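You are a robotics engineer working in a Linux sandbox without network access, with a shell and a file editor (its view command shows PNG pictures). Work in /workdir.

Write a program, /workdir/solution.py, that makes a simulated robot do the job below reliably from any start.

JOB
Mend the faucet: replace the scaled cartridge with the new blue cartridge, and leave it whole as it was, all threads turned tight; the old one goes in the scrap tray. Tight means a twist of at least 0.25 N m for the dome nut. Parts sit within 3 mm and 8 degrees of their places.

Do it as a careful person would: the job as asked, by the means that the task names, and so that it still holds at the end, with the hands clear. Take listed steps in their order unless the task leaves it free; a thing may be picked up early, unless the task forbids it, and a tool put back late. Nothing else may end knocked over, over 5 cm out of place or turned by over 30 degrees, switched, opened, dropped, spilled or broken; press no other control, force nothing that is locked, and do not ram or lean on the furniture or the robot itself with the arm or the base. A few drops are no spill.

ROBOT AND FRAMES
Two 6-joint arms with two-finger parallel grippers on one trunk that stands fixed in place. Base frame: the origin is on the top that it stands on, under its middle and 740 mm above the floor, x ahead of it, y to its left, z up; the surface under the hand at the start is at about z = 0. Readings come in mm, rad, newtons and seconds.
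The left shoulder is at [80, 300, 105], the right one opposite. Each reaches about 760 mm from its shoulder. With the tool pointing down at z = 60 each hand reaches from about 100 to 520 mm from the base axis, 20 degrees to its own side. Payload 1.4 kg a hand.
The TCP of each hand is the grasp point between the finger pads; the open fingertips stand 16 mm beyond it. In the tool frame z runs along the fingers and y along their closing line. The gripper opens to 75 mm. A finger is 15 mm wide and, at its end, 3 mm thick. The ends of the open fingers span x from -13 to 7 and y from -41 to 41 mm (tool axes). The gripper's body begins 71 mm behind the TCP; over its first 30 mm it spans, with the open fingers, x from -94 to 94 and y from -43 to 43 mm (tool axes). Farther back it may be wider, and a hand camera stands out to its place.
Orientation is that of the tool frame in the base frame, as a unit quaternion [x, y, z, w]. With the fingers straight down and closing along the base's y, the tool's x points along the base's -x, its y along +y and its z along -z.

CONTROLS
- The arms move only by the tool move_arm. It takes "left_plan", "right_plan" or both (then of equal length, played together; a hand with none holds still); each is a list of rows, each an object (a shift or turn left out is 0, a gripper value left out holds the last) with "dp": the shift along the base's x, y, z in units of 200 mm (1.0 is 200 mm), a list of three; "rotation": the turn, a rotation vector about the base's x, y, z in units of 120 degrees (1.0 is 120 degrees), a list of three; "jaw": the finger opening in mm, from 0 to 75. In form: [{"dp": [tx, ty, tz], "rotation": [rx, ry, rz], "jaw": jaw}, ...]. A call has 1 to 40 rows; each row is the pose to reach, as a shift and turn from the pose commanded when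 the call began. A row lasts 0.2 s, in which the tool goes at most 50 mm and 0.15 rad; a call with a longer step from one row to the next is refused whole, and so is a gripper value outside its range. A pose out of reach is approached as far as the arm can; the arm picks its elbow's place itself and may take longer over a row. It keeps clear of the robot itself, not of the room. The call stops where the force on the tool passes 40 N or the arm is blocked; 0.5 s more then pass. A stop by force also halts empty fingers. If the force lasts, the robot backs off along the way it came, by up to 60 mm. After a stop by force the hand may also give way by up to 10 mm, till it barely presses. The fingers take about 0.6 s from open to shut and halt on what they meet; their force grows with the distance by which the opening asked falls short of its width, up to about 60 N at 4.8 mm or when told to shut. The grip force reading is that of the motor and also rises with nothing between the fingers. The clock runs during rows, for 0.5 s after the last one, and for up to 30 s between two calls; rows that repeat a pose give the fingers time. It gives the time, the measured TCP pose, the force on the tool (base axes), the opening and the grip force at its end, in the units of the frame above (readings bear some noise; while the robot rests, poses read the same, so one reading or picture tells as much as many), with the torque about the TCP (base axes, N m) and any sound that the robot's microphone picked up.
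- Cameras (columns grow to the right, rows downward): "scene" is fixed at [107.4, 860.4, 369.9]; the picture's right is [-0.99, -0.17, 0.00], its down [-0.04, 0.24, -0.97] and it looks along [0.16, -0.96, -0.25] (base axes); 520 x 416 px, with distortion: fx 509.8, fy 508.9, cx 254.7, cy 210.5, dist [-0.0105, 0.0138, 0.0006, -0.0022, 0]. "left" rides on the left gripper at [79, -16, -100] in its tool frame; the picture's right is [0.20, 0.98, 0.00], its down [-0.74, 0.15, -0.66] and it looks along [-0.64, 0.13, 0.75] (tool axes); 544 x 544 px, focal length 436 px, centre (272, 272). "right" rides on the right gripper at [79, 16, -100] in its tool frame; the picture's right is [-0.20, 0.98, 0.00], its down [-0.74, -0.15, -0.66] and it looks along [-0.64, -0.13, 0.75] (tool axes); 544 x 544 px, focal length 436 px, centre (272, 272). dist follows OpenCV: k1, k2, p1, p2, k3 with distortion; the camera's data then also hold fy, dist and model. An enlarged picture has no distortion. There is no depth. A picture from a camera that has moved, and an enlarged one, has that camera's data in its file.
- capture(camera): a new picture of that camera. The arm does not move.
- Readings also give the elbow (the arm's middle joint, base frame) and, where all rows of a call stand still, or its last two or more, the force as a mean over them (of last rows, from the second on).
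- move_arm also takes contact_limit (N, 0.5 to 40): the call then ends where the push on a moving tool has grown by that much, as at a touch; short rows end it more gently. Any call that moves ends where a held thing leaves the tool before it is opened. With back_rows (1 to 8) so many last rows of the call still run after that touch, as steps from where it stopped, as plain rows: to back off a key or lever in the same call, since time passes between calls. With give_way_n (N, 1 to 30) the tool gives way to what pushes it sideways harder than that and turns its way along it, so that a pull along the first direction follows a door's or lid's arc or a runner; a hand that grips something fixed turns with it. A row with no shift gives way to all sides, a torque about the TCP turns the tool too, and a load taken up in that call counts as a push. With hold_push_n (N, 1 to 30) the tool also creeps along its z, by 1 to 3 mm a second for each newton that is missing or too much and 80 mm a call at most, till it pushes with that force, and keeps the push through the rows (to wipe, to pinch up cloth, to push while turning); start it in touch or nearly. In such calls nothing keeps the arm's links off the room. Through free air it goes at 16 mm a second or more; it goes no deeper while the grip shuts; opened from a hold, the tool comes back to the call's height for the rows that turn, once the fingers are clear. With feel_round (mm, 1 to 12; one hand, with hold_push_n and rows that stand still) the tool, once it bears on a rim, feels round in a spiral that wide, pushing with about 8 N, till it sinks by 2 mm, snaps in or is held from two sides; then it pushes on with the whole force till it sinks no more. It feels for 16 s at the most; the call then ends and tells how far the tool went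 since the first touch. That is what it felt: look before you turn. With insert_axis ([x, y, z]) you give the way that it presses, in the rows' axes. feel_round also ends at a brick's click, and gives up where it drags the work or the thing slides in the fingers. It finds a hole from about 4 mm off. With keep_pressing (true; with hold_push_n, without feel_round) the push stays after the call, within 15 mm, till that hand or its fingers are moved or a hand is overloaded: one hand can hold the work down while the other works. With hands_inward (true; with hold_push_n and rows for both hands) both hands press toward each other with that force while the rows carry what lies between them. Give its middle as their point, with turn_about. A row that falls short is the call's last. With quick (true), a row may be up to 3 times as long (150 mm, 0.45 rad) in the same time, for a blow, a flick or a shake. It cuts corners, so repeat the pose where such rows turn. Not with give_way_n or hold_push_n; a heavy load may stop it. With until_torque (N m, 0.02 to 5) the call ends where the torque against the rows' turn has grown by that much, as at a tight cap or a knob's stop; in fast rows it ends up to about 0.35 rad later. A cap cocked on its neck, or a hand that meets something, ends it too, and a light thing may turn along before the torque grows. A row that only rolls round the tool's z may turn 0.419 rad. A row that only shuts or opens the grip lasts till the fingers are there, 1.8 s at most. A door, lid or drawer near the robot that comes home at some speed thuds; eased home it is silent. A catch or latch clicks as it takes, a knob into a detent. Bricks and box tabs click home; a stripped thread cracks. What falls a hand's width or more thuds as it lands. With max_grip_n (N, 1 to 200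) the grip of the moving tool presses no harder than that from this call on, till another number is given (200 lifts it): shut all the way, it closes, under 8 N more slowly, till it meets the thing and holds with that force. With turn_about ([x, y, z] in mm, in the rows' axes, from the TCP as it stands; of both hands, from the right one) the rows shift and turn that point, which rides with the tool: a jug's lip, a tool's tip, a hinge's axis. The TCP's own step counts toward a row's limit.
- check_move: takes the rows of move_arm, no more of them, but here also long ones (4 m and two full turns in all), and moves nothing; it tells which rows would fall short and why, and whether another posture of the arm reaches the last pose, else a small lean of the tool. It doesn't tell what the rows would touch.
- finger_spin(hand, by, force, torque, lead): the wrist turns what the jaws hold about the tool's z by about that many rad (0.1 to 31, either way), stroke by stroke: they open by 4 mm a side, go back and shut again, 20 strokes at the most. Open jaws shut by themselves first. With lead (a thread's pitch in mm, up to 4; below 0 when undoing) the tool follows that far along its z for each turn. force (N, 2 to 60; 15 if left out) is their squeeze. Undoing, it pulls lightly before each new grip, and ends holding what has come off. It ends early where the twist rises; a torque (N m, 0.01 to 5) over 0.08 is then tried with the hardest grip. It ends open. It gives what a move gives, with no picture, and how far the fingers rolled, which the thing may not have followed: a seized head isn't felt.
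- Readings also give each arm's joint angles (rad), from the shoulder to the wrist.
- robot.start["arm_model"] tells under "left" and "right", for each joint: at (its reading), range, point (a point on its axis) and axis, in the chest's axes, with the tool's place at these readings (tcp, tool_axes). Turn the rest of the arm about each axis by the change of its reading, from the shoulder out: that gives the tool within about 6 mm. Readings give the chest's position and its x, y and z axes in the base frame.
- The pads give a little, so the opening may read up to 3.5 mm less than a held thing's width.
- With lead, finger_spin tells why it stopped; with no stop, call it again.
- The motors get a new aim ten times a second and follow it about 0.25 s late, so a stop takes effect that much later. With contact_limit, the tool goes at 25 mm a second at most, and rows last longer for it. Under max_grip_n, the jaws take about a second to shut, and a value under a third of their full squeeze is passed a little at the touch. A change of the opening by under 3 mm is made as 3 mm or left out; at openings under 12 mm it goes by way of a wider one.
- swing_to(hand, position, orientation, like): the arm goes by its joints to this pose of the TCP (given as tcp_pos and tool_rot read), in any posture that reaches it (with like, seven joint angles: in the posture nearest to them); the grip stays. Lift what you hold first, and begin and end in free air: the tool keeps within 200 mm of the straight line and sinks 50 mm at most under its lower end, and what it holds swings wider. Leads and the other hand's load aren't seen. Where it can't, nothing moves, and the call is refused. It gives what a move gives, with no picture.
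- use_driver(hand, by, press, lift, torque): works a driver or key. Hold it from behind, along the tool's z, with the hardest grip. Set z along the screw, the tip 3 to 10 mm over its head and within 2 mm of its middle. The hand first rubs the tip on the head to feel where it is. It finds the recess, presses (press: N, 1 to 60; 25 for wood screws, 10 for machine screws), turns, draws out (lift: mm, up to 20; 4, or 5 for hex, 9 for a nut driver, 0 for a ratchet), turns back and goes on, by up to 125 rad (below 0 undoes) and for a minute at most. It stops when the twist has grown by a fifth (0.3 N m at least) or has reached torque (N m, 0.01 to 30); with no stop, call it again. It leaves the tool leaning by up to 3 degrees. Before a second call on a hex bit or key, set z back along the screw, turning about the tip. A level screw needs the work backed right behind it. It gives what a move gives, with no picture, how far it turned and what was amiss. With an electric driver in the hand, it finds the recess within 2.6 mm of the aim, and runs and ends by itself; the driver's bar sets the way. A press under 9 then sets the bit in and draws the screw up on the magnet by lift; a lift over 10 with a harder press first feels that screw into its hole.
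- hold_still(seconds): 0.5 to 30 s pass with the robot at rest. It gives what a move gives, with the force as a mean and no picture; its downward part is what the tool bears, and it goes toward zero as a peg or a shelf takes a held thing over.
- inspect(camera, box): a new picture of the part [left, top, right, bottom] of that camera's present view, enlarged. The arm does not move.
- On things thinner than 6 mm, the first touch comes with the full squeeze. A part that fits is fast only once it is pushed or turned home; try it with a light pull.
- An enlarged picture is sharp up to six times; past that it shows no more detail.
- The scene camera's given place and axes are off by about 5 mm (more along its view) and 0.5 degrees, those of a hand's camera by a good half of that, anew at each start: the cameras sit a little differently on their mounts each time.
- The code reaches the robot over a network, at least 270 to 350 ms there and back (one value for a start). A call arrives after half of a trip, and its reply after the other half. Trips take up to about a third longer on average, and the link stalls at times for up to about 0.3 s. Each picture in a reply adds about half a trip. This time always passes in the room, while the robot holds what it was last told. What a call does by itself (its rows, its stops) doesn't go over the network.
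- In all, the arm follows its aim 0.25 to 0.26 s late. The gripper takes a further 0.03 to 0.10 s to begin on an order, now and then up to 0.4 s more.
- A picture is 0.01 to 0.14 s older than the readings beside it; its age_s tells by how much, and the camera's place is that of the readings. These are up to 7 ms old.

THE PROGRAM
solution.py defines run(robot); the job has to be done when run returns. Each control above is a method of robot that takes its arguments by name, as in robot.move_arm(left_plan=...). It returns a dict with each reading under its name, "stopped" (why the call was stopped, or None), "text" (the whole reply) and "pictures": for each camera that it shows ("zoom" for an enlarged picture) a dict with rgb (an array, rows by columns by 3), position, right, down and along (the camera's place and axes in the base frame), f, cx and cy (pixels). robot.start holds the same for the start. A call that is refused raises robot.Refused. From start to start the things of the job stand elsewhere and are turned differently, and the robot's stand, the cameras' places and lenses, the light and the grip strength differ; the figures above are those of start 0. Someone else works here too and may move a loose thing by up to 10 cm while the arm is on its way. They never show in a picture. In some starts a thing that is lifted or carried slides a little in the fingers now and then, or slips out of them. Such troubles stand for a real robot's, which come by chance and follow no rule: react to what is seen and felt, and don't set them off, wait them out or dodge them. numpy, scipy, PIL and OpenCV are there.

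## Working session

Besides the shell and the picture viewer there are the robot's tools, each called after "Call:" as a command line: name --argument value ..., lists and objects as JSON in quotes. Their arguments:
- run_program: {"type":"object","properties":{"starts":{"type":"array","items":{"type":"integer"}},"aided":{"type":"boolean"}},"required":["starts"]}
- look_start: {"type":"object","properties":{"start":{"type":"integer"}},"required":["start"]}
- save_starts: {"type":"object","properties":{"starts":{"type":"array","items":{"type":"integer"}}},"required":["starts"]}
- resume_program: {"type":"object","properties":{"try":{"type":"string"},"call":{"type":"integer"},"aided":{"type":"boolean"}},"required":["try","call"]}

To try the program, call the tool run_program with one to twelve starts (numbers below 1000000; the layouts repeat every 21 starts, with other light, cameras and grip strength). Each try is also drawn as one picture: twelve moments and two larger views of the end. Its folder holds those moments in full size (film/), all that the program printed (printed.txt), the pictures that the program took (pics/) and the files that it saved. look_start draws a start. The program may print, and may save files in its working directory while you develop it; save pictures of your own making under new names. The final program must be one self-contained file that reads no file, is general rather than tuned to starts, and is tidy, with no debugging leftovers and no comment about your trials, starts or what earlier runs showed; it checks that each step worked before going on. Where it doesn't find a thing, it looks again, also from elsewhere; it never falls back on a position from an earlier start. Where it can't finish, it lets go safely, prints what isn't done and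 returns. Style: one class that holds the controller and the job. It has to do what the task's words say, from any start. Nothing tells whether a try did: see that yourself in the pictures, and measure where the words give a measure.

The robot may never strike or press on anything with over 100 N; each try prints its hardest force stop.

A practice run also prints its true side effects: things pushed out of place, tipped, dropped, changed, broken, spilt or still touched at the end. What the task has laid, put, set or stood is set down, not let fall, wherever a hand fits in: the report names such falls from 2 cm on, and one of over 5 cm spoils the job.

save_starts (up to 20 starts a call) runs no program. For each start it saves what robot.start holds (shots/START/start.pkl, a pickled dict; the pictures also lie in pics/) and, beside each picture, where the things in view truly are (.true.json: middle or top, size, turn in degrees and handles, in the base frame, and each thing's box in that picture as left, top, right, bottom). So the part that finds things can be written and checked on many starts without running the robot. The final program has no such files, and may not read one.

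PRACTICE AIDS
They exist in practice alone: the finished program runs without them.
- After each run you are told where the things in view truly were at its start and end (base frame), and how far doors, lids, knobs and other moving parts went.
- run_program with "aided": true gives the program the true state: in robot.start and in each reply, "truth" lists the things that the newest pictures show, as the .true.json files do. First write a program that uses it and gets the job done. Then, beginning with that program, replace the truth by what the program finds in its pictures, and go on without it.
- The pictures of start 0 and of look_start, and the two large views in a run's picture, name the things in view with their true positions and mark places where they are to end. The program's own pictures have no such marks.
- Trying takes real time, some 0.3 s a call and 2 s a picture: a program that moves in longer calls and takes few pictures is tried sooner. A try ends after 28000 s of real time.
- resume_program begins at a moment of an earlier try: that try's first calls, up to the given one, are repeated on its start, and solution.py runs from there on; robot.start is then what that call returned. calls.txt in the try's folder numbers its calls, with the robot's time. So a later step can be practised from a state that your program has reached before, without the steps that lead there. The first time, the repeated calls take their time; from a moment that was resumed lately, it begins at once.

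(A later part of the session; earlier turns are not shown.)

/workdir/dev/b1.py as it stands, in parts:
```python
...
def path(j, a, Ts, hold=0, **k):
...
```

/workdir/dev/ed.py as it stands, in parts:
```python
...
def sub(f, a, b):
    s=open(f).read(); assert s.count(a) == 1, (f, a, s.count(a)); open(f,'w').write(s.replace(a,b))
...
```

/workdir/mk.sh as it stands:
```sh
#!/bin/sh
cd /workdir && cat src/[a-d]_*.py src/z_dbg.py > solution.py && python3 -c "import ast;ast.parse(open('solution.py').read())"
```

```bash
cd /workdir && cat src/z_dbg.py && cat dev/ed.py dev/seg.sh dev/resume.py dev/sum.py dev/off.py
```

```text
import pickle, time, traceback
np.set_printoptions(precision=1, suppress=True, linewidth=200)
OUT = open('dbg.txt', 'w')
def say(*a): print(*a, file=OUT, flush=True)
def show(A, B): return gap(A, B) * [1, 1, 1, 57.3, 57.3, 57.3]
NAMES = {'lever': 'lever handle', 'dome nut': 'dome nut', 'old cartridge': 'scaled cartridge', 'new cartridge': 'blue cartridge', 'scrap tray': 'scrap tray'}
class Dbg(FaucetRepair):
    def __init__(self, robot):
        self.snaps = {}; self.log = []; self.steers = []; self.n = 0; self.truth = {t['name']: t for t in robot.start.get('truth') or []}; self.tag = ''; self.depth = 0; self.fresh = set()
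        super().__init__(robot)
    def call(self, control, **k):
        r = super().call(control, **k); self.n += 1
        self.fresh = {t['name'] for t in r.get('truth') or []}
        for t in r.get('truth') or []: self.truth[t['name']] = t
        extra = [l[:130] for l in r['text'].split('\n') if not l.startswith(('t:', 'left', 'right', 'chest', 'stops so far', 'pictures'))]
        if extra and control == 'move_arm': say('   !', self.n, extra, [(r[h + '_grip_width'], r[h + '_grasp_force']) for h in ('left', 'right')])
        return r
    def state(self, arm):
        T = self.tool(arm) if arm.load is None else self.carried(arm); p = T[:3, 3] - self.faucet[:3, 3]
        s = f"{self.n} {arm.hand[0]} {'tool' if arm.load is None else 'load'} {p} yaw {heading(T[:3, 0]):.0f} tilt {tilt(T):.1f} F {self.read(arm, 'force')} tz {self.read(arm, 'ft_torque')[2]:.2f} w {self.read(arm, 'grip_width')} g {self.read(arm, 'grasp_force')}"
        q = arm.load or (self.nut if self.tag in ('unscrew', 'tighten') else None)
        if q is not None and NAMES[q.name] in self.fresh and hasattr(self, 'F0'):
            t = self.true(q); s += f' | true {t[0][:3, 3] - self.F0[:3, 3]} yaw {heading(t[0][:3, 0]):.0f} tilt {t[1]}'
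        return s
    def steer(self, arm, path, free=True, **k):
        q0 = self.joints(arm); r = super().steer(arm, path, free, **k)
        if free and not r: self.steers.append((arm.hand, q0, np.array(path), self.joints(arm), arm.aim.copy(), arm.load and arm.load.name))
        return r
    def follow(self, arm, poses, **k):
        r = super().follow(arm, poses, **k)
        if not k.get('free', True): say('    go', self.state(arm), {a: b for a, b in k.items() if a != 'free'} or '', f'lag5 {1000 * (arm.aim - self.joints(arm))[5]:.0f}')
        return r
    def settle(self, arm, T, tol, point=(0, 0, 0)):
        n = self.n; super().settle(arm, T, tol, point)
        if self.n > n or tol < 2.5: say('    settle', (self.n - n) // 2, apply(self.tool(arm), point) - apply(T, point), self.state(arm))
    def send(self, arm, aims, **k):
        r = super().send(arm, aims, **k)
        if self.tag == 'tighten' and len(aims) == 1: say('    twist', self.state(arm))
        return r
    def look(self, arm):
        v = super().look(arm)
        self.log.append(dict(n=self.n, rgb=v.rgb, f=v.f, centre=v.centre, q=v.q, way=v.way, hand=arm.hand, camera=v.camera, jaw=float(self.read(arm, 'grip_width')), truth=dict(self.truth), faucet=self.faucet, eye=self.eye(arm), tag=self.tag,
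                             load=arm.load and (arm.load.name, arm.load.held), parts={p.name: (p.pose, p.seated) for p in self.parts}))
        return v
    def snap(self, name):
        import copy, zlib
        d = copy.deepcopy({k: v for k, v in vars(self).items() if k not in ('robot', 'reply', 'log', 'steers', 'snaps')})
        for p in d['parts']: p.shape = p.grips = None; p.grip = p.grip and tuple(p.grip)
        self.snaps[self.n, name] = zlib.compress(pickle.dumps(d))
    def dump(self):
        pickle.dump(self.snaps, open('snaps.pkl', 'wb'))
        for v in self.log: v['rgb'] = cv2.imencode('.png', v['rgb'])[1]
        pickle.dump(dict(views=self.log, steers=self.steers, arms={a.hand: {k: x for k, x in vars(a).items() if k != 'load'} for a in self.arms}, faucet=self.faucet), open('log.pkl', 'wb'))
        im = np.dstack([self.clear * 200, self.paper * 100, self.heap * .9]).astype(np.uint8)
        for T, S in self.scene(): im[distance(S, apply(inv(T), (GRID + (0, 0, 22)).reshape(-1, 3))).reshape(im.shape[:2]) < 5] = 255
        cv2.imwrite('map.png', im[::-1, ::-1])
    def true(self, p):
        t = self.truth.get(NAMES[p.name])
        if t is None or 'centre' not in t: return None
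        c = {'lever': (-33, 0, 13.5), 'dome nut': (0, 0, 13), 'scrap tray': (0, 0, 15)}.get(p.name, (-1.5, 0, 33))
        return pose(t['centre']) @ spin('z', t.get('yaw', 0) + (0 if p.name == 'scrap tray' else 90)) @ pose(-np.array(c)), t.get('tilt')
    def error(self, p, T):
        t = self.true(p)
        if t is None or not hasattr(self, 'F0'): return ''
        T = self.F0 @ inv(self.faucet) @ T
        if t[1] > 20:
            c = {'lever': (-33, 0, 13.5), 'dome nut': (0, 0, 13)}.get(p.name, (-1.5, 0, 33))
            return f"err {apply(T, c) - self.truth[NAMES[p.name]]['centre']} tilt {tilt(T):.0f}/{t[1]}"
        e = show(T, t[0]); return f'err {e[:3]} yaw {e[5]:.0f} tilt {tilt(T):.0f}/{t[1]}'
    def sight(self, view, doubt=3, guess=None):
        r = super().sight(view, doubt, guess); f = FITS[-1]
        if not hasattr(self, 'F0') and 'dome nut' in self.truth: self.F0 = pose(self.truth['dome nut']['centre'][:2] + [0])
        if self.faucet is not None: say(f'  sight {self.n} {view.arm.hand[0]} {r} {f.count} {f.share:.2f}', show(f.pose @ up(100), self.faucet @ up(100)))
        return r
    def spot(self, p, view):
        k = len(FITS); r = super().spot(p, view)
        if len(FITS) > k: say(f'  spot {self.n} {p.name} {r}', [(f.count, round(float(f.share), 2), self.rest_of(p, f.pose), round(float(f.match.mismatch), 2), int(f.match.gain)) for f in sorted(FITS[k:], key=lambda f: -f.count)[:2]], (p.pose[:3, 3], self.rest_of(p, p.pose), self.error(p, p.pose)) if r else '')
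        return r
    def still_there(self, p, arm):
        r = super().still_there(p, arm); f = FITS[-1]
        say(f'  there {self.n} {p.name} {r} {f.count} {f.share:.2f} m{f.match.mismatch:.2f}', self.error(p, p.pose))
        return r
    def gauge(self, view, *a, **k):
        p = view.arm.load; h = p.held; n = len(FITS); r = super().gauge(view, *a, **k)
        say(f'  gauge {self.n} {p.name} {r}', [(f.count, round(float(f.share), 2)) for f in FITS[n:n + 3]], show(p.held, h), self.error(p, self.carried(view.arm)))
        return r
    def is_home(self, p):
        r = super().is_home(p); f = max(FITS[-3:], key=lambda f: f.count * f.share)
        say(f'  home {self.n} {p.name} {r} {f.count} {f.share:.2f}', show(f.pose, self.faucet @ up(p.seat)), self.error(p, self.faucet @ up(p.seat)))
        return r
def traced(name):
    def f(self, *a, **k):
        self.snap(name); old = self.tag; self.tag = name; name == 'grip_nut' or say(f"> {name} {self.n} t={self.reply['t']}", *[x.name for x in a if hasattr(x, 'name')])
        try: return getattr(FaucetRepair, name)(self, *a, **k)
        except Exception as e:
            if not getattr(e, 'told', 0): e.told = 1; say(f'X {name} {self.n}: {e!r}')
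            raise
        finally: self.tag = old
    return f
for name in 'survey locate room_for pick_up set_down take_from_seat enter unscrew start_thread fetch remove_lever remove_nut scrap_old insert_new refit_nut refit_lever recover relay tighten grip_nut hook_on inspect_work give_up'.split():
    if hasattr(FaucetRepair, name): setattr(Dbg, name, traced(name))
FITS = []; _fit = fit
def fit(*a, **k):
    FITS.append(_fit(*a, **k)); return FITS[-1]
def restore(robot, blob):
    import zlib, base64
    j = Dbg.__new__(Dbg); j.make_parts(); fresh = {p.name: p for p in j.parts}
    vars(j).update(pickle.loads(zlib.decompress(base64.b64decode(blob))))
    for p in j.parts:
        for k, v in vars(fresh[p.name]).items():
            if k not in ('pose', 'held', 'seated', 'undone', 'lost', 'grip'): setattr(p, k, v)
    for p in j.parts: p.grip = p.grip and Grip(*p.grip)
    j.robot, j.reply, j.log, j.steers, j.snaps = robot, robot.start, [], [], {}
    return j
BLOB = None
def run(robot):
    j = Dbg(robot) if BLOB is None else restore(robot, BLOB)
    try:
        j.work() if BLOB is None else trial(j); print('END', j.n, j.reply['t'])
    except Exception as e:
        say(traceback.format_exc()); print('FAILED', j.n, repr(e))
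    finally:
        j.dump()
G='/workdir/src/a_geo.py'; V='/workdir/src/b_vis.py'; C='/workdir/src/c_core.py'; D='/workdir/src/d_job.py'; Z='/workdir/src/z_dbg.py'
def sub(f, a, b):
    s=open(f).read(); assert s.count(a) == 1, (f, a, s.count(a)); open(f,'w').write(s.replace(a,b))
def span(f, a, b, new):
    s=open(f).read(); i=s.index(a); k=len(s) if b is None else s.index(b, i + 1); open(f,'w').write(s[:i]+new+s[k:])
#!/bin/sh
# seg.sh RUN FROM TO : dbg lines between two call numbers
awk -v a=$2 -v b=$3 '{n=""; for(i=1;i<=NF&&i<=4;i++) if($i ~ /^[0-9]+:?$/ && !($1=="settle" && i==2)) {n=$i+0; break}; if($1=="settle"){match($0,/\] [0-9]+ /); n=substr($0,RSTART+2,RLENGTH-3)+0}; if(n!="") cur=n; if(cur>=a&&cur<=b) print}' /workdir/runs/$1*/dbg.txt | grep -v "^> locate\|^> room\|^> fetch" | sed -E 's/lag5.*//; s/array//g; s/ +/ /g' | cut -c1-${4:-190}
"""resume.py RUN CALL NAME file_with_trial"""
import sys, glob, pickle, base64, os
run, n, name, f = sys.argv[1:5]
os.system('/workdir/mk.sh')
S = pickle.load(open(glob.glob(f'/workdir/runs/{run}*')[0] + '/snaps.pkl', 'rb'))
code = open(f).read() if os.path.exists(f) else f'def trial(j):\n    {f}\n'
open('/workdir/solution.py', 'a').write(f"\nBLOB = {base64.b64encode(S[int(n), name])!r}\n" + code)
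import sys, glob, re
for d in sorted(glob.glob(f'/workdir/runs/{sys.argv[1]}*')):
    out = []; pecks = 0
    for l in open(d + '/dbg.txt'):
        m = re.match(r'> (\w+) (\d+)', l)
        if m and m[1] in ('remove_lever', 'remove_nut', 'scrap_old', 'insert_new', 'refit_nut', 'refit_lever', 'relay', 'hook_on', 'tighten', 'enter', 'give_up', 'inspect_work'): out.append({'remove_lever': 'L-', 'remove_nut': 'N-', 'scrap_old': 'O', 'insert_new': 'C', 'refit_nut': 'N+', 'refit_lever': 'L+', 'hook_on': 'h', 'tighten': 't', 'enter': 'e'}.get(m[1], m[1]) + m[2])
        if l.startswith('X'): out.append('\n     ' + re.sub(r'(LookupError|RuntimeError)', lambda m: m[1][0], l.strip())[:110] + '\n    ')
        if l.startswith('   !') and ('force' in l or 'blocked' in l or 'crack' in l or 'thud' in l or 'short' in l): out.append('{' + l.strip()[2:100] + '}')
    print(d.split('/')[-1], ' '.join(out), '|', open(d + '/printed.txt').read().strip()[-100:])
"""offline helpers: from off import *"""
import sys, glob, pickle, os
_src = ''.join(open(f).read() for f in sorted(glob.glob('/workdir/src/[a-d]_*.py')))
exec(compile(_src, 'sol', 'exec'))
np.set_printoptions(precision=1, suppress=True, linewidth=200)
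def show(A, B): return gap(A, B) * [1, 1, 1, 57.3, 57.3, 57.3]
class Fake:
    def __init__(s, n=0): s.start = pickle.load(open(f'/workdir/shots/{n}/start.pkl', 'rb'))
def job(n=0): return FaucetRepair(Fake(n))
def load(run):
    d = glob.glob(f'/workdir/runs/{run}*')[0]; L = pickle.load(open(d + '/log.pkl', 'rb')); j = job(); j.faucet = L['faucet']
    for a in j.arms: vars(a).update(L['arms'][a.hand])
    return j, L
def view_of(j, L, n):
    r = next(v for v in L['views'] if v['n'] == n); arm = j.arms[r['hand'] == 'right']
    v = make_view(dict(rgb=cv2.imdecode(r['rgb'], 1), f=r['f'], cx=r['centre'][0] + .5, cy=r['centre'][1] + .5))
    v.free = past_fingers(v, arm.mount, r['jaw']); v.arm, v.q, v.way, v.camera, v.rec = arm, r['q'], r['way'], r['camera'], r
    j.faucet = r['faucet']
    for p in j.parts: p.pose, p.seated = r['parts'][p.name]
    for a in j.arms: a.load = None
    if r['load']: arm.load = next(p for p in j.parts if p.name == r['load'][0]); arm.load.held = r['load'][1]
    return v
def draw(v, fits, box=None, k=3):
    box = box or (0, 0, 544, 544); x0, y0, x1, y1 = box
    im = cv2.resize(np.ascontiguousarray(v.rgb[y0:y1, x0:x1, ::-1]), None, fx=k, fy=k, interpolation=cv2.INTER_CUBIC)
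    im = np.clip(im * 1.5, 0, 255).astype(np.uint8)
    for f in fits:
        if not f.count: continue
        u = project(v, apply(inv(v.camera) @ f.pose, f.points))
        for p, g in zip(u, f.good): cv2.circle(im, tuple(int(round(t * 16)) for t in ((p - (x0, y0) + .5) * k - .5)), 16, (0, 255, 0) if g else (0, 0, 255), -1, cv2.LINE_AA, 4)
    return im
```

```bash
cd /workdir && cat src/b_vis.py && cat runs/033_start5/dbg.txt | cut -c1-260 | head -40
```

```text
# ---------------------------------------------------------------- pictures

MOUNT = {'left': twist(np.array([78.8, -16.3, -100.1, -0.5991, -0.4883, 1.304])),
         'right': twist(np.array([78.8, 16.3, -100.1, -0.5152, -0.6332, 1.6901]))}
FINGER = np.array([[6.7, 25.4, -55.0], [6.3, 7.6, -11.5], [6.2, 2.7, 16.4], [4.5, 0.6, 17.2],
                   [-6.7, -0.4, 14.4], [-50.0, 2.2, -34.3]])
REACHES = (12, 8, 5, 3, 2.5, 2.5)
SWAY = np.array([-16, -8, 0, 8, 16])
FINGER_EDGES = [(0.45, 0.92, 8), (0.15, 0.85, 7), (0.4, 0.6, 2), (0.35, 0.65, 3), (0.15, 0.9, 10)]


def make_view(picture):
    logs = np.log(picture['rgb'].astype(np.float32) + 4)
    tone = logs[..., 2] - logs[..., 0]
    table = tone[(tone > 0.2) & (tone < 0.75)]
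    tone += 1.5 * np.minimum(logs[..., 1] - logs[..., 0] + 0.45, 0)
    return SimpleNamespace(rgb=picture['rgb'], f=picture['f'], centre=np.array([picture['cx'], picture['cy']]) - 0.5,
                           tone=cv2.GaussianBlur(tone - (np.median(table) if table.size else 0.4), (0, 0), 0.7))


def project(view, X):
    return view.f * X[..., :2] / np.maximum(X[..., 2:], 1e-3) + view.centre


def rays(view, u):
    return np.c_[(u - view.centre) / view.f, np.ones(len(u))]


def on_plane(view, u, z):
    """Where the rays through these pixels meet the level z."""
    d = rays(view, np.atleast_2d(u)) @ view.camera[:3, :3].T
    return view.camera[:3, 3] + d * (z - view.camera[2, 3]) / np.minimum(d[:, 2:], -1e-3)


def lookup(view, image, u):
    """The image's values at these pixels, and which of them show the room rather than the hand."""
    inside = (u > 3).all(-1) & (u < np.array(image.shape[1::-1]) - 4).all(-1)
    i = np.where(inside[..., None], u, 0).round().astype(int)
    return image[i[..., 1], i[..., 0]], inside & view.free[i[..., 1], i[..., 0]]


def past_fingers(view, mount, jaw):
    """Mask of the pixels that the gripper does not cover."""
    tip = np.vstack([FINGER[1:], [6.5, 0, -12]])
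    root = np.vstack([FINGER[:2], [6.5, 0, -12], [-80, 2, -68], [7, 1, -72], [7, 27, -72]])
    hulls = [X * (1, side, 1) + (0, side * jaw / 2, 0) for side in (-1, 1) for X in (tip, root)]
    hulls.append([(x, y, z) for x in (-80, 9) for y in (-70, 70) for z in (-66, -100)])
    mask = np.zeros(view.tone.shape, np.uint8)
    for X in hulls:
        cv2.fillConvexPoly(mask, cv2.convexHull(project(view, apply(inv(mount), X)).round().astype(np.int32)), 1)
    return cv2.dilate(mask, np.ones((11, 11), np.uint8)) == 0


def render(view, scene, u):
    """Depth and tone at these pixels of a scene: a list of poses in the camera's frame with their solids."""
    d = rays(view, u)
    depth, tone = np.full(len(d), np.inf), np.zeros(len(d))
    for T, solids in scene:
        z, t = cast(solids, inv(T)[:3, 3], d @ T[:3, :3], view.camera[2, :3] @ T[:3, :3])
        tone, depth = np.where(z < depth, t, tone), np.minimum(z, depth)
    return depth, tone


def across(view, T, X, ways):
    """Pixels of edge points and the unit normals of the edges there."""
    u = project(view, apply(T, X))
    t = project(view, apply(T, X + 0.1 * ways)) - u
    return u, t[:, ::-1] * (1, -1) / (np.linalg.norm(t, axis=1)[:, None] + 1e-9)


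def visible_edges(view, solids, T, others):
    """Model points that should show as a step in tone, with the step's direction and size."""
    spacing = 2.5 if len(solids) >= len(BODY) else 1.5
    X, ways, rounded = outline(solids, inv(T)[:3, 3], view.camera[2, :3] @ T[:3, :3], spacing)
    u, normal = across(view, T, X, ways)
    z = apply(T, X)[:, 2]
    keep = (z > 20) & lookup(view, view.tone, u)[1]
    u, normal, z, rounded = u[keep], normal[keep], z[keep], rounded[keep]
    probes = np.vstack([u + k * normal for k in (-3, -0.7, 0, 0.7, 3)])
    depth, tone = (x.reshape(5, -1) for x in render(view, [(T, solids)] + others, probes))
    step = tone[3] - tone[1]
    keep = (depth[2] > z - 0.3) & (np.abs(step) > 0.2) & ((tone[4] - tone[0]) * step > 0.5 * step ** 2)
    return rounded[keep], normal[keep], step[keep]


def find_steps(image, u, normal, step, reach):
    """The nearest clear step of the right sign along each normal, and whether there is one."""
    s = np.arange(-reach - 1.5, reach + 1.6, 0.5)
    P = (u[:, None, None] + s[:, None, None] * normal[:, None, None]
         + np.array([-1.2, 0, 1.2])[:, None] * (normal[:, ::-1] * (1, -1))[:, None, None])
    profile = map_coordinates(image, [P[..., 1], P[..., 0]], order=1, mode='nearest').mean(2)
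    slope = (profile[:, 4:] - profile[:, :-4]) / step[:, None]
    mid, s = slope[:, 1:-1], s[3:-3]
    score = np.where((mid >= slope[:, :-2]) & (mid >= slope[:, 2:]), np.minimum(mid, 0.45), 0)
    i, k = np.arange(len(u)), (score * (1 - 0.5 * (s / reach) ** 2)).argmax(1)
    a, b, c = slope[i, k], slope[i, k + 1], slope[i, k + 2]
    offset = s[k] + np.clip(0.25 * (a - c) / np.minimum(a - 2 * b + c, -1e-9), -0.5, 0.5)
    return u + offset[:, None] * normal, score[i, k] > 0.16


def align(view, image, edges, T, spread, reaches, prior=None, about=np.eye(4)):
    """Refine the pose T of a model in the camera's frame so that its edges meet those of the image.

    edges(T) lists the model's edges; spread is how far the pose may lie from the prior, along and round
    the axes of the frame about, which is given in the model.
    """
    prior = T if prior is None else prior
    R, p = about[:3, :3].T, about[:3, 3]
    A = np.block([[R, R @ np.cross(np.eye(3), p).T], [0 * R, R]]) / np.asarray(spread, float)[:, None]
    stiffness = A.T @ A
    for reach in reaches:
        X, normal, step = edges(T)
        if len(X) < 8:
            return SimpleNamespace(pose=T, count=0, share=0.0)
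        seen, found = find_steps(image, project(view, apply(T, X)), normal, step, reach)
        for i in range(4):
            Y = apply(T, X)
            miss = ((seen - project(view, Y)) * normal).sum(1)
            G = np.c_[normal, -(normal * Y[:, :2]).sum(1) / Y[:, 2]] * (view.f / Y[:, 2:]) @ T[:3, :3]
            J = np.c_[G, np.cross(X, G)]
            weight = found / (1 + (miss / max(0.7, reach / 2 ** i)) ** 2) ** 2 / 1.5 ** 2
            H = J.T @ (weight[:, None] * J)
            T = T @ twist(np.linalg.solve(H + stiffness, J.T @ (weight * miss) - stiffness @ untwist(inv(prior) @ T)))
    good = found & (np.abs(miss) < 1.2)
    return SimpleNamespace(pose=T, information=H, count=int(good.sum()), share=good.mean(), points=X, good=good)


def fit(view, solids, T, spread, others=(), reaches=REACHES, about=np.eye(4)):
    """Fit a thing near the pose T in the room; others are things that may hide it or stand behind it."""
    seen = inv(view.camera)
    others = [(seen @ P, S) for P, S in others]
    result = align(view, view.tone, lambda P: visible_edges(view, solids, P, others), seen @ T, spread, reaches,
                   about=about)
    result.pose = view.camera @ result.pose
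    return result


def window(view, solids, T, count):
    """A grid of pixels over a thing at T and a little beyond it, and the area that each stands for."""
    u = project(view, apply(inv(view.camera) @ T, corners([s._replace(half=s.half * (1.2, 1.2, 1)) for s in solids])))
    low, high = np.clip([u.min(0), u.max(0)], -300, 850)
    return np.stack(np.meshgrid(*np.linspace(low, high, count).T), -1).reshape(-1, 2), np.prod(high - low) / count ** 2


def depict(view, things, u):
    """As render, for things whose poses are given in the room."""
    seen = inv(view.camera)
    return render(view, [(seen @ T, solids) for T, solids in things], u)


def compare(view, solids, T, others=()):
    """Set a thing at T against the picture.

    Gives their disagreement from 0 to 1, how many pixels the thing explains, and the share of it that is in view.
    """
    u, area = window(view, solids, T, 36)
    tone, free = lookup(view, view.tone, u)
    (depth, own), (behind, other) = depict(view, [(T, solids)], u), depict(view, others, u)
    present, absent = (free * np.minimum(((np.maximum(tone, RED) - model) / 0.7) ** 2, 1)
                       for model in (np.where(depth < behind, own, other), other))
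    return SimpleNamespace(mismatch=(present.sum() + 1) / (free.sum() + 1), gain=area * (absent - present).sum(),
                           in_view=(free & (depth < behind)).sum() / (np.isfinite(depth).sum() + 1))


def blobs(view, mask, bridge=1):
    """Pixel lists of the mask's patches, largest first; patches nearer than bridge count as one."""
    mask = (mask & view.free).astype(np.uint8)
    labels = cv2.connectedComponents(cv2.dilate(mask, np.ones((bridge, bridge))))[1] * mask
    areas = np.bincount(labels.ravel())[1:]
    return [np.argwhere(labels == i + 1)[:, ::-1] for i in np.argsort(-areas)[:40] if areas[i] > 3]


def true_size(view, patch, z):
    """Middle of a patch of pixels that lies at the level z, and its area across the line of sight."""
    middle = on_plane(view, patch.mean(0), z)[0]
    return middle, len(patch) * (apply(inv(view.camera), middle)[2] / view.f) ** 2


def guess_by_dots(view, z):
    """Possible poses of a level lever whose foot is at the level z, from its red and its blue dot."""
    turns = np.arange(0, 360, 10)
    ring = 6.2 * np.c_[np.cos(np.radians(turns)), np.sin(np.radians(turns)), 0 * turns]
    for patch in blobs(view, view.tone < -1.0):
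        red, area = true_size(view, patch, z + 26.5)
        tone = lookup(view, view.tone, project(view, apply(inv(view.camera), red + ring)))[0]
        if 3 < area < 45 and tone.max() > 0.1:
            for yaw in turns[np.convolve(np.r_[tone[-2:], tone, tone[:2]], np.ones(5), 'valid').argmax()] + SWAY:
                yield pose(red) @ spin('z', yaw + 90) @ pose((4.1, -3.1, -26.5))


def turned_to_key(view, T):
    """The pose T of an upright cartridge, turned so that its key lies on the red mark; None if that is hidden."""
    a = np.radians(np.arange(0, 360, 3))
    ring = np.c_[-15 * np.cos(a), -15 * np.sin(a), 40 + 0 * a]
    red = lookup(view, view.tone, project(view, apply(inv(view.camera) @ T, ring)))[0] < -1.2
    return T @ spin('z', heading(-ring[red].mean(0))) if 2 < red.sum() < 15 else None


def guess_by_patch(view, part, poses, others):
    """These poses of a part, shifted onto each patch of its colour that the other things do not explain."""
    def coloured(tone):
        return (tone > part.tones[0]) & (tone < part.tones[1])
    size = np.array(view.tone.shape[::-1])
    u = np.stack(np.meshgrid(*[np.arange(2, n, 4) for n in size]), -1)
    known = coloured(depict(view, others, u.reshape(-1, 2))[1]).reshape(u.shape[:2]).astype(np.uint8)
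    mask = cv2.morphologyEx(coloured(view.tone).astype(np.uint8), cv2.MORPH_OPEN, np.ones((3, 3)))
    mask[cv2.resize(cv2.dilate(known, np.ones((5, 5))), size) > 0] = 0
    patches = [(patch, *true_size(view, patch, 20)) for patch in blobs(view, mask > 0, 15)]
    for patch, middle, _ in [p for p in patches if part.areas[0] < p[2] < part.areas[1]][:4]:
        for T in poses:
            T = pose(middle * (1, 1, 0)) @ T
            for _ in range(3):
                u = window(view, part.shape, T, 28)[0]
                u = u[lookup(view, view.tone, u)[1]]
                depth, tone = depict(view, [(T, part.shape)], u)
                u = u[coloured(tone) & (depth < depict(view, others[-1:], u)[0])]
                T = pose(middle - on_plane(view, u.mean(0), 20)[0]) @ T if len(u) else T
            yield T


def fit_mount(picture, hand, jaw):
    """The camera's true place on the gripper, from the outlines of the open fingers."""
    view, blue = make_view(picture), picture['rgb'][..., 2].astype(np.float32)
    image = cv2.GaussianBlur(blue / np.median(blue[:200]), (0, 0), 0.7)
    X, ways = [], []
    for side in (-1, 1):
        corner = FINGER * (1, side, 1) + (0, side * jaw / 2, 0)
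        for a, b, marks in zip(corner, corner[1:], FINGER_EDGES):
            X += [a + t * (b - a) for t in np.linspace(*marks)]
            ways += [side * (a - b) / 10] * marks[2]
    X, ways, nominal = np.array(X), np.array(ways), inv(MOUNT[hand])
    fits = [align(view, image, lambda T: (X, across(view, T, X, ways)[1], np.full(len(X), 0.6)),
                  pose((x, y, 0)) @ nominal, [4.5] * 3 + [0.0075] * 3, (16, 10, 6, 4, 2.5, 2.5), nominal)
            for x, y in ((0, 0), (5, 0), (-5, 0), (0, 5), (0, -5))]
    return inv(max(fits, key=lambda f: f.count).pose)

lim [[-145.7  -85.7    4.3  -85.7    4.3 -115.7]
 [ 170.7  115.7  172.7   85.7  175.7  115.7]] err [-0.9  0.4 -0.2  3.  -0.2  0. ] sag [ 0.6  2.9  2.3 -3.6 -2.   2.7] aim [39.5 22.1 88.7 66.  88.2  3.6] q [39.  22.4 86.1 68.6 90.3  1. ]
> start_thread 198 t=465.3
199 move_arm 22 [] q [56.1 17.4 69.9 87.2 88.7 82.9]
      aim [57.2 13.  79.9 79.  86.8 87.1]
200 move_arm 4 ['left hand out of reach, approached as far as the arm can: row 2 (row 2: joint 4 at its end (1 is at the shoulder); short by 8.0 mm and 0.035 rad)'] q [56.  17.5 69.9 87.1 88.6 83. ]
      aim [57.9 14.5 80.6 80.7 88.1 88.1]
201 move_arm 2 [] q [56.7 18.2 68.3 87.2 88.1 83. ]
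      aim [58.9 15.1 79.1 80.8 87.  87.8]
202 move_arm 4 [] q [55.8 18.2 68.7 86.9 88.3 83.3]
      aim [57.4 14.2 81.  79.1 88.4 88.5]
203 capture 0 ['taken'] q [55.8 18.2 68.7 86.9 88.3 83.3]
  gauge 203 dome nut True [] [0. 0. 0. 0. 0. 0.] err [-0.8  1.8  0.2] yaw 15 tilt 3/4
  sight 203 l True 242 0.63 [-0.7  0.7  0.3 -0.2  0.3 -0.1]
204 move_arm 8 [] q [56.3 19.  73.4 82.1 88.2 83.7]
      aim [58.7 15.7 85.3 75.9 88.9 88.8]
205 move_arm 7 [] q [56.5 18.1 77.3 78.2 88.4 84.3]
      aim [59.  15.1 88.7 72.8 89.3 89.1]
206 move_arm 2 [] q [56.3 18.1 77.3 78.4 88.7 84.2]
      aim [58.  15.5 87.3 75.9 90.3 86.9]
207 move_arm 4 [] q [56.9 18.1 78.1 77.3 88.5 84.3]
      aim [59.2 14.7 89.  72.7 87.9 89.2]
208 capture 0 ['taken'] q [56.9 18.1 78.1 77.3 88.5 84.3]
  gauge 208 dome nut True [] [0. 0. 0. 0. 0. 0.] err [-1.1  1.5  0.5] yaw 15 tilt 3/4
  sight 208 l True 163 0.51 [-0.8  0.6 -0.1  0.3  1.  -0.1]
X start_thread 208: TypeError("'NoneType' object is not callable")
Traceback (most recent call last):
  File "solution.py", line 1693, in run
    j.work() if BLOB is None else trial(j); print('END', j.n, j.reply['t'])
                                  ~~~~~^^^
  File "solution.py", line 1713, in trial
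    j.start_thread()
    ~~~~~~~~~~~~~~^^
  File "solution.py", line 1668, in f
    try: return getattr(FaucetRepair, name)(self, *a, **k)
                ~~~~~~~~~~~~~~~~~~~~~~~~~~~^^^^^^^^^^^^^^^
  File "solution.py", line 1402, in start_thread
    if not any(self.hook_on(x) for x in (0, 2.5, -2.5)):
           ~~~^^^^^^^^^^^^^^^^^^^^^^^^^^^^^^^^^^^^^^^^^
  File "solution.py", line 1402, in <genexpr>
```

```bash
cd /workdir && dev/seg.sh 031_start5 170 235 | head -70; sed -n 185,204p runs/031_start5/calls.txt | cut -c1-200
```

```text
 settle 3 [ 0.6 -0.1 -0.9] 173 l load [ 0.6 -0.1 109.6] yaw 2 tilt 0.1 F [ 2.5 -2. 1.2] tz -0.04 w 7.6 g 58.5 | true [ 3.5 -1. 109. ] yaw 0 tilt 2
 go 174 l load [-1. 0.5 99.2] yaw 1 tilt 0.3 F [ 0.4 -0.7 1.8] tz 0.01 w 7.6 g 58.8 | true [ 1.5 0. 98. ] yaw 0 tilt 2 
 go 175 l load [-1.4 2. 78.7] yaw 2 tilt 0.6 F [ 0.4 -1.7 7.1] tz -0.03 w 7.6 g 59.1 | true [ 0.5 0. 78. ] yaw 0 tilt 1 {'push': 6} 
 go 176 l load [-2.3 2.9 77. ] yaw 2 tilt 0.4 F [-0.9 2.2 9.3] tz 0.01 w 7.6 g 59.3 | true [ 0.5 0. 78. ] yaw 0 tilt 1 {'push': 14} 
 sight 180 l True 44 0.64 [-1.5 0.9 0.4 -0.4 -0.4 -0.1]
 home 180 new cartridge True 83 0.89 [-0.2 -0.1 -0.2 -0.2 0.1 -0.5] err [-0.5 -1. 0. ] yaw 0 tilt 0/0
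> refit_nut 180 t=429.2
 spot 182 dome nut True [(173, 0.83, 0, 0.03, 814), (173, 0.84, 0, 0.02, 804)] (([328.7, 96.9, -0. ]), 0, 'err [ 0.5 0.2 -0. ] yaw 14 tilt 0/0')
> pick_up 182 t=436.6 dome nut
 there 184 dome nut True 175 0.96 m0.01 err [-0.7 0.8 -0. ] yaw 14 tilt 0/0
 there 186 dome nut True 157 0.95 m0.01 err [ 0.2 1.1 -0.1] yaw 15 tilt 0/0
 settle 4 [-1.3 -0.7 1.7] 195 l tool [101.5 102.4 23.6] yaw 143 tilt 179.2 F [0.3 0.3 0.4] tz -0.02 w 69.4 g 0.0
 gauge 197 dome nut True [] [0. 0. 0. 0. 0. 0.] err [ 0.6 0.4 -0.1] yaw 15 tilt 1/0
> start_thread 198 t=465.3
 gauge 203 dome nut True [] [0. 0. 0. 0. 0. 0.] err [ 0.3 1.1 -0.1] yaw 15 tilt 4/4
 sight 203 l True 242 0.61 [-0.9 0.4 -0.1 -0.2 0.4 -0.1]
 gauge 208 dome nut True [] [0. 0. 0. 0. 0. 0.] err [-0.4 3. -0. ] yaw 15 tilt 3/4
 sight 208 l True 170 0.54 [-1.2 1.4 0.2 0.3 0.4 -0.1]
> hook_on 208 t=483.8
 go 211 l load [ 8.7 -33.7 125.1] yaw 4 tilt 15.7 F [ 0.7 -5.8 12.4] tz 0.01 w 47.5 g 59.2 | true [ 7. -34. 126.] yaw -14 tilt 17 {'push': 6, 'shove': ([-0.9, 1.8, -0. ])} 
 go 212 l load [ 17.5 -36.9 119.4] yaw 17 tilt 15.4 F [ 2. -3.5 7. ] tz 0.00 w 47.5 g 59.5 | true [ 15. -36. 120.] yaw 0 tilt 16 {'push': 6, 'shove': ([ 2.7, -5.4, 0. ])} 
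 go 213 l load [ 21.2 -31.4 112.7] yaw 30 tilt 5.7 F [-1.1 0.4 3. ] tz -0.04 w 47.5 g 59.1 | true [ 21. -34. 114.] yaw 13 tilt 7 {'push': 6, 'shove': ([ 2.7, -5.4, 0. ])} 
 go 214 l load [ 21.2 -30.7 113.3] yaw 30 tilt 5.9 F [ 3.7 -5.6 5.4] tz 0.05 w 47.5 g 59.2 | true [ 21. -34. 114.] yaw 13 tilt 7 {'push': 3} 
> hook_on 214 t=496.7
 go 217 l load [ 14.1 -35.8 120.4] yaw 4 tilt 16.1 F [ 1.4 -8.4 9.1] tz 0.02 w 47.5 g 59.4 | true [ 13. -36. 121.] yaw -14 tilt 17 {'push': 6, 'shove': ([-0.9, 1.8, -0. ])} 
 go 218 l load [ 21.6 -34.6 119.3] yaw 17 tilt 15.4 F [ 1.7 -3.9 6.3] tz -0.06 w 47.5 g 58.8 | true [ 19. -34. 120.] yaw 0 tilt 16 {'push': 6, 'shove': ([ 2.7, -5.3, 0. ])} 
 go 219 l load [ 24.4 -29. 112.8] yaw 30 tilt 6.0 F [0.3 0.5 2.2] tz -0.01 w 47.5 g 59.0 | true [ 25. -32. 114.] yaw 13 tilt 7 {'push': 6, 'shove': ([ 2.7, -5.3, 0. ])} 
 go 220 l load [ 24.7 -28.2 113. ] yaw 30 tilt 6.1 F [ 2.9 -4.5 5.9] tz 0.01 w 47.5 g 59.4 | true [ 25. -32. 114.] yaw 13 tilt 7 {'push': 3} 
> hook_on 220 t=508.5
 go 223 l load [ 13.2 -35.8 120. ] yaw 4 tilt 16.6 F [ 2.8 -7.9 8.8] tz -0.03 w 47.5 g 58.9 | true [ 11. -36. 121.] yaw -14 tilt 18 {'push': 6, 'shove': ([-0.9, 1.8, -0. ])} 
 go 224 l load [ 19.9 -34.8 120.1] yaw 17 tilt 15.7 F [ 3.3 -4.7 5.4] tz -0.12 w 47.5 g 58.8 | true [ 18. -35. 118.] yaw 0 tilt 16 {'push': 6, 'shove': ([ 2.7, -5.4, 0. ])} 
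 go 225 l load [ 23.5 -29.6 113.2] yaw 30 tilt 6.2 F [1.2 0.4 2.7] tz -0.07 w 47.5 g 58.8 | true [ 24. -33. 112.] yaw 13 tilt 7 {'push': 6, 'shove': ([ 2.7, -5.4, 0. ])} 
 go 226 l load [ 23. -29.5 113.5] yaw 30 tilt 6.4 F [ 3.2 -6. 5. ] tz 0.00 w 47.5 g 58.9 | true [ 24. -33. 112.] yaw 13 tilt 7 {'push': 3} 
X start_thread 226: LookupError('the dome nut does not go over the collar')
> recover 226 t=520.4
> set_down 227 t=523.3
 gauge 229 dome nut True [] [0. 0. 0. 0. 0. 0.] err [3.2 0.9 3. ] yaw 16 tilt 9/9
185 446.0 s move_arm
186 446.4 s capture
187 448.9 s move_arm
188 450.3 s move_arm
189 452.1 s move_arm
190 453.3 s move_arm
191 455.0 s move_arm
192 456.2 s move_arm
193 457.9 s move_arm
194 459.2 s move_arm
195 460.8 s move_arm
196 462.8 s move_arm
197 463.1 s capture
198 465.3 s move_arm
199 470.7 s move_arm
200 471.9 s move_arm
201 473.3 s move_arm
202 475.0 s move_arm
203 475.3 s capture
204 478.6 s move_arm
```

```bash
cd /workdir && cat > /tmp/e.py <<'EOF'
import sys; sys.path.insert(0,'/workdir/dev')
from ed import *
sub(Z, "if not l.startswith(('t:', 'left', 'right', 'chest', 'stops so far', 'pictures'))]", "if not l.startswith(('t:', 'left_', 'right_', 'chest', 'stops so far', 'pictures'))]")
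sub(Z, "if extra and control == 'move_arm':", "if extra and control != 'capture':")
sub(Z, """*[x.name for x in a if hasattr(x, 'name')])""", """*[x.name for x in a if hasattr(x, 'name')], 'sag', np.degrees(self.arm.sag))""")
EOF
python /tmp/e.py && ./mk.sh && grep -n "^   !" runs/031_start5/dbg.txt | cut -c1-200 | head -20
```

```text
15:   ! 45 ['heard: pop'] [(43.7, 59.0), (0.0, 41.1)]
119:   ! 248 ['heard: thud'] [(70.2, 0.1), (0.0, 41.7)]
```

Call:
run_program --starts '[5]' --aided true

```text
start 5: the program ran to its end; ended at 734 s after 271 calls; force stops 0; side effects: none; picture: runs/034_start5/film.png
truly, at the start (base frame, mm): blue cartridge middle [33.0, 81.0, 33.0], turned -88.0 degrees; dome nut middle [215.0, 0.0, 108.0], turned -90.0 degrees; lever handle middle [182.0, 0.0, 138.0], turned -90.0 degrees; scrap tray middle [257.0, -174.0, 15.0], turned -88.0 degrees; leaflet middle [501.0, 25.0, 133.0], turned -81.0 degrees; pen pot middle [610.0, -550.0, 49.0], turned -90.0 degrees; tool box lid middle [599.0, 490.0, 167.0], turned to -0.0 degrees (shut 0.0, open 105.0); tool box middle [600.0, 490.0, 62.0], turned -90.0 degrees
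truly, at the end (base frame, mm): blue cartridge middle [214.0, 0.0, 111.0], turned -90.0 degrees; dome nut middle [215.0, 0.0, 108.0], turned -90.0 degrees; lever handle middle [364.0, 282.0, 14.0], turned -14.0 degrees; scaled cartridge middle [255.0, -167.0, 37.0], turned -129.0 degrees; leaflet middle [501.0, 25.0, 133.0], turned -81.0 degrees; tool box lid middle [599.0, 490.0, 167.0], turned to -0.0 degrees (shut 0.0, open 105.0); tool box middle [600.0, 490.0, 62.0], turned -90.0 degrees; scrap tray middle [257.0, -174.0, 15.0], turned -88.0 degrees
truly, parts that move: tool box lid turns from 0 (shut) to 105 (open) degrees: -0 at the start, -0 to -0 on the way, -0 at the end
FAILED 271 RuntimeError('the lever lies where no hand can take it')
```

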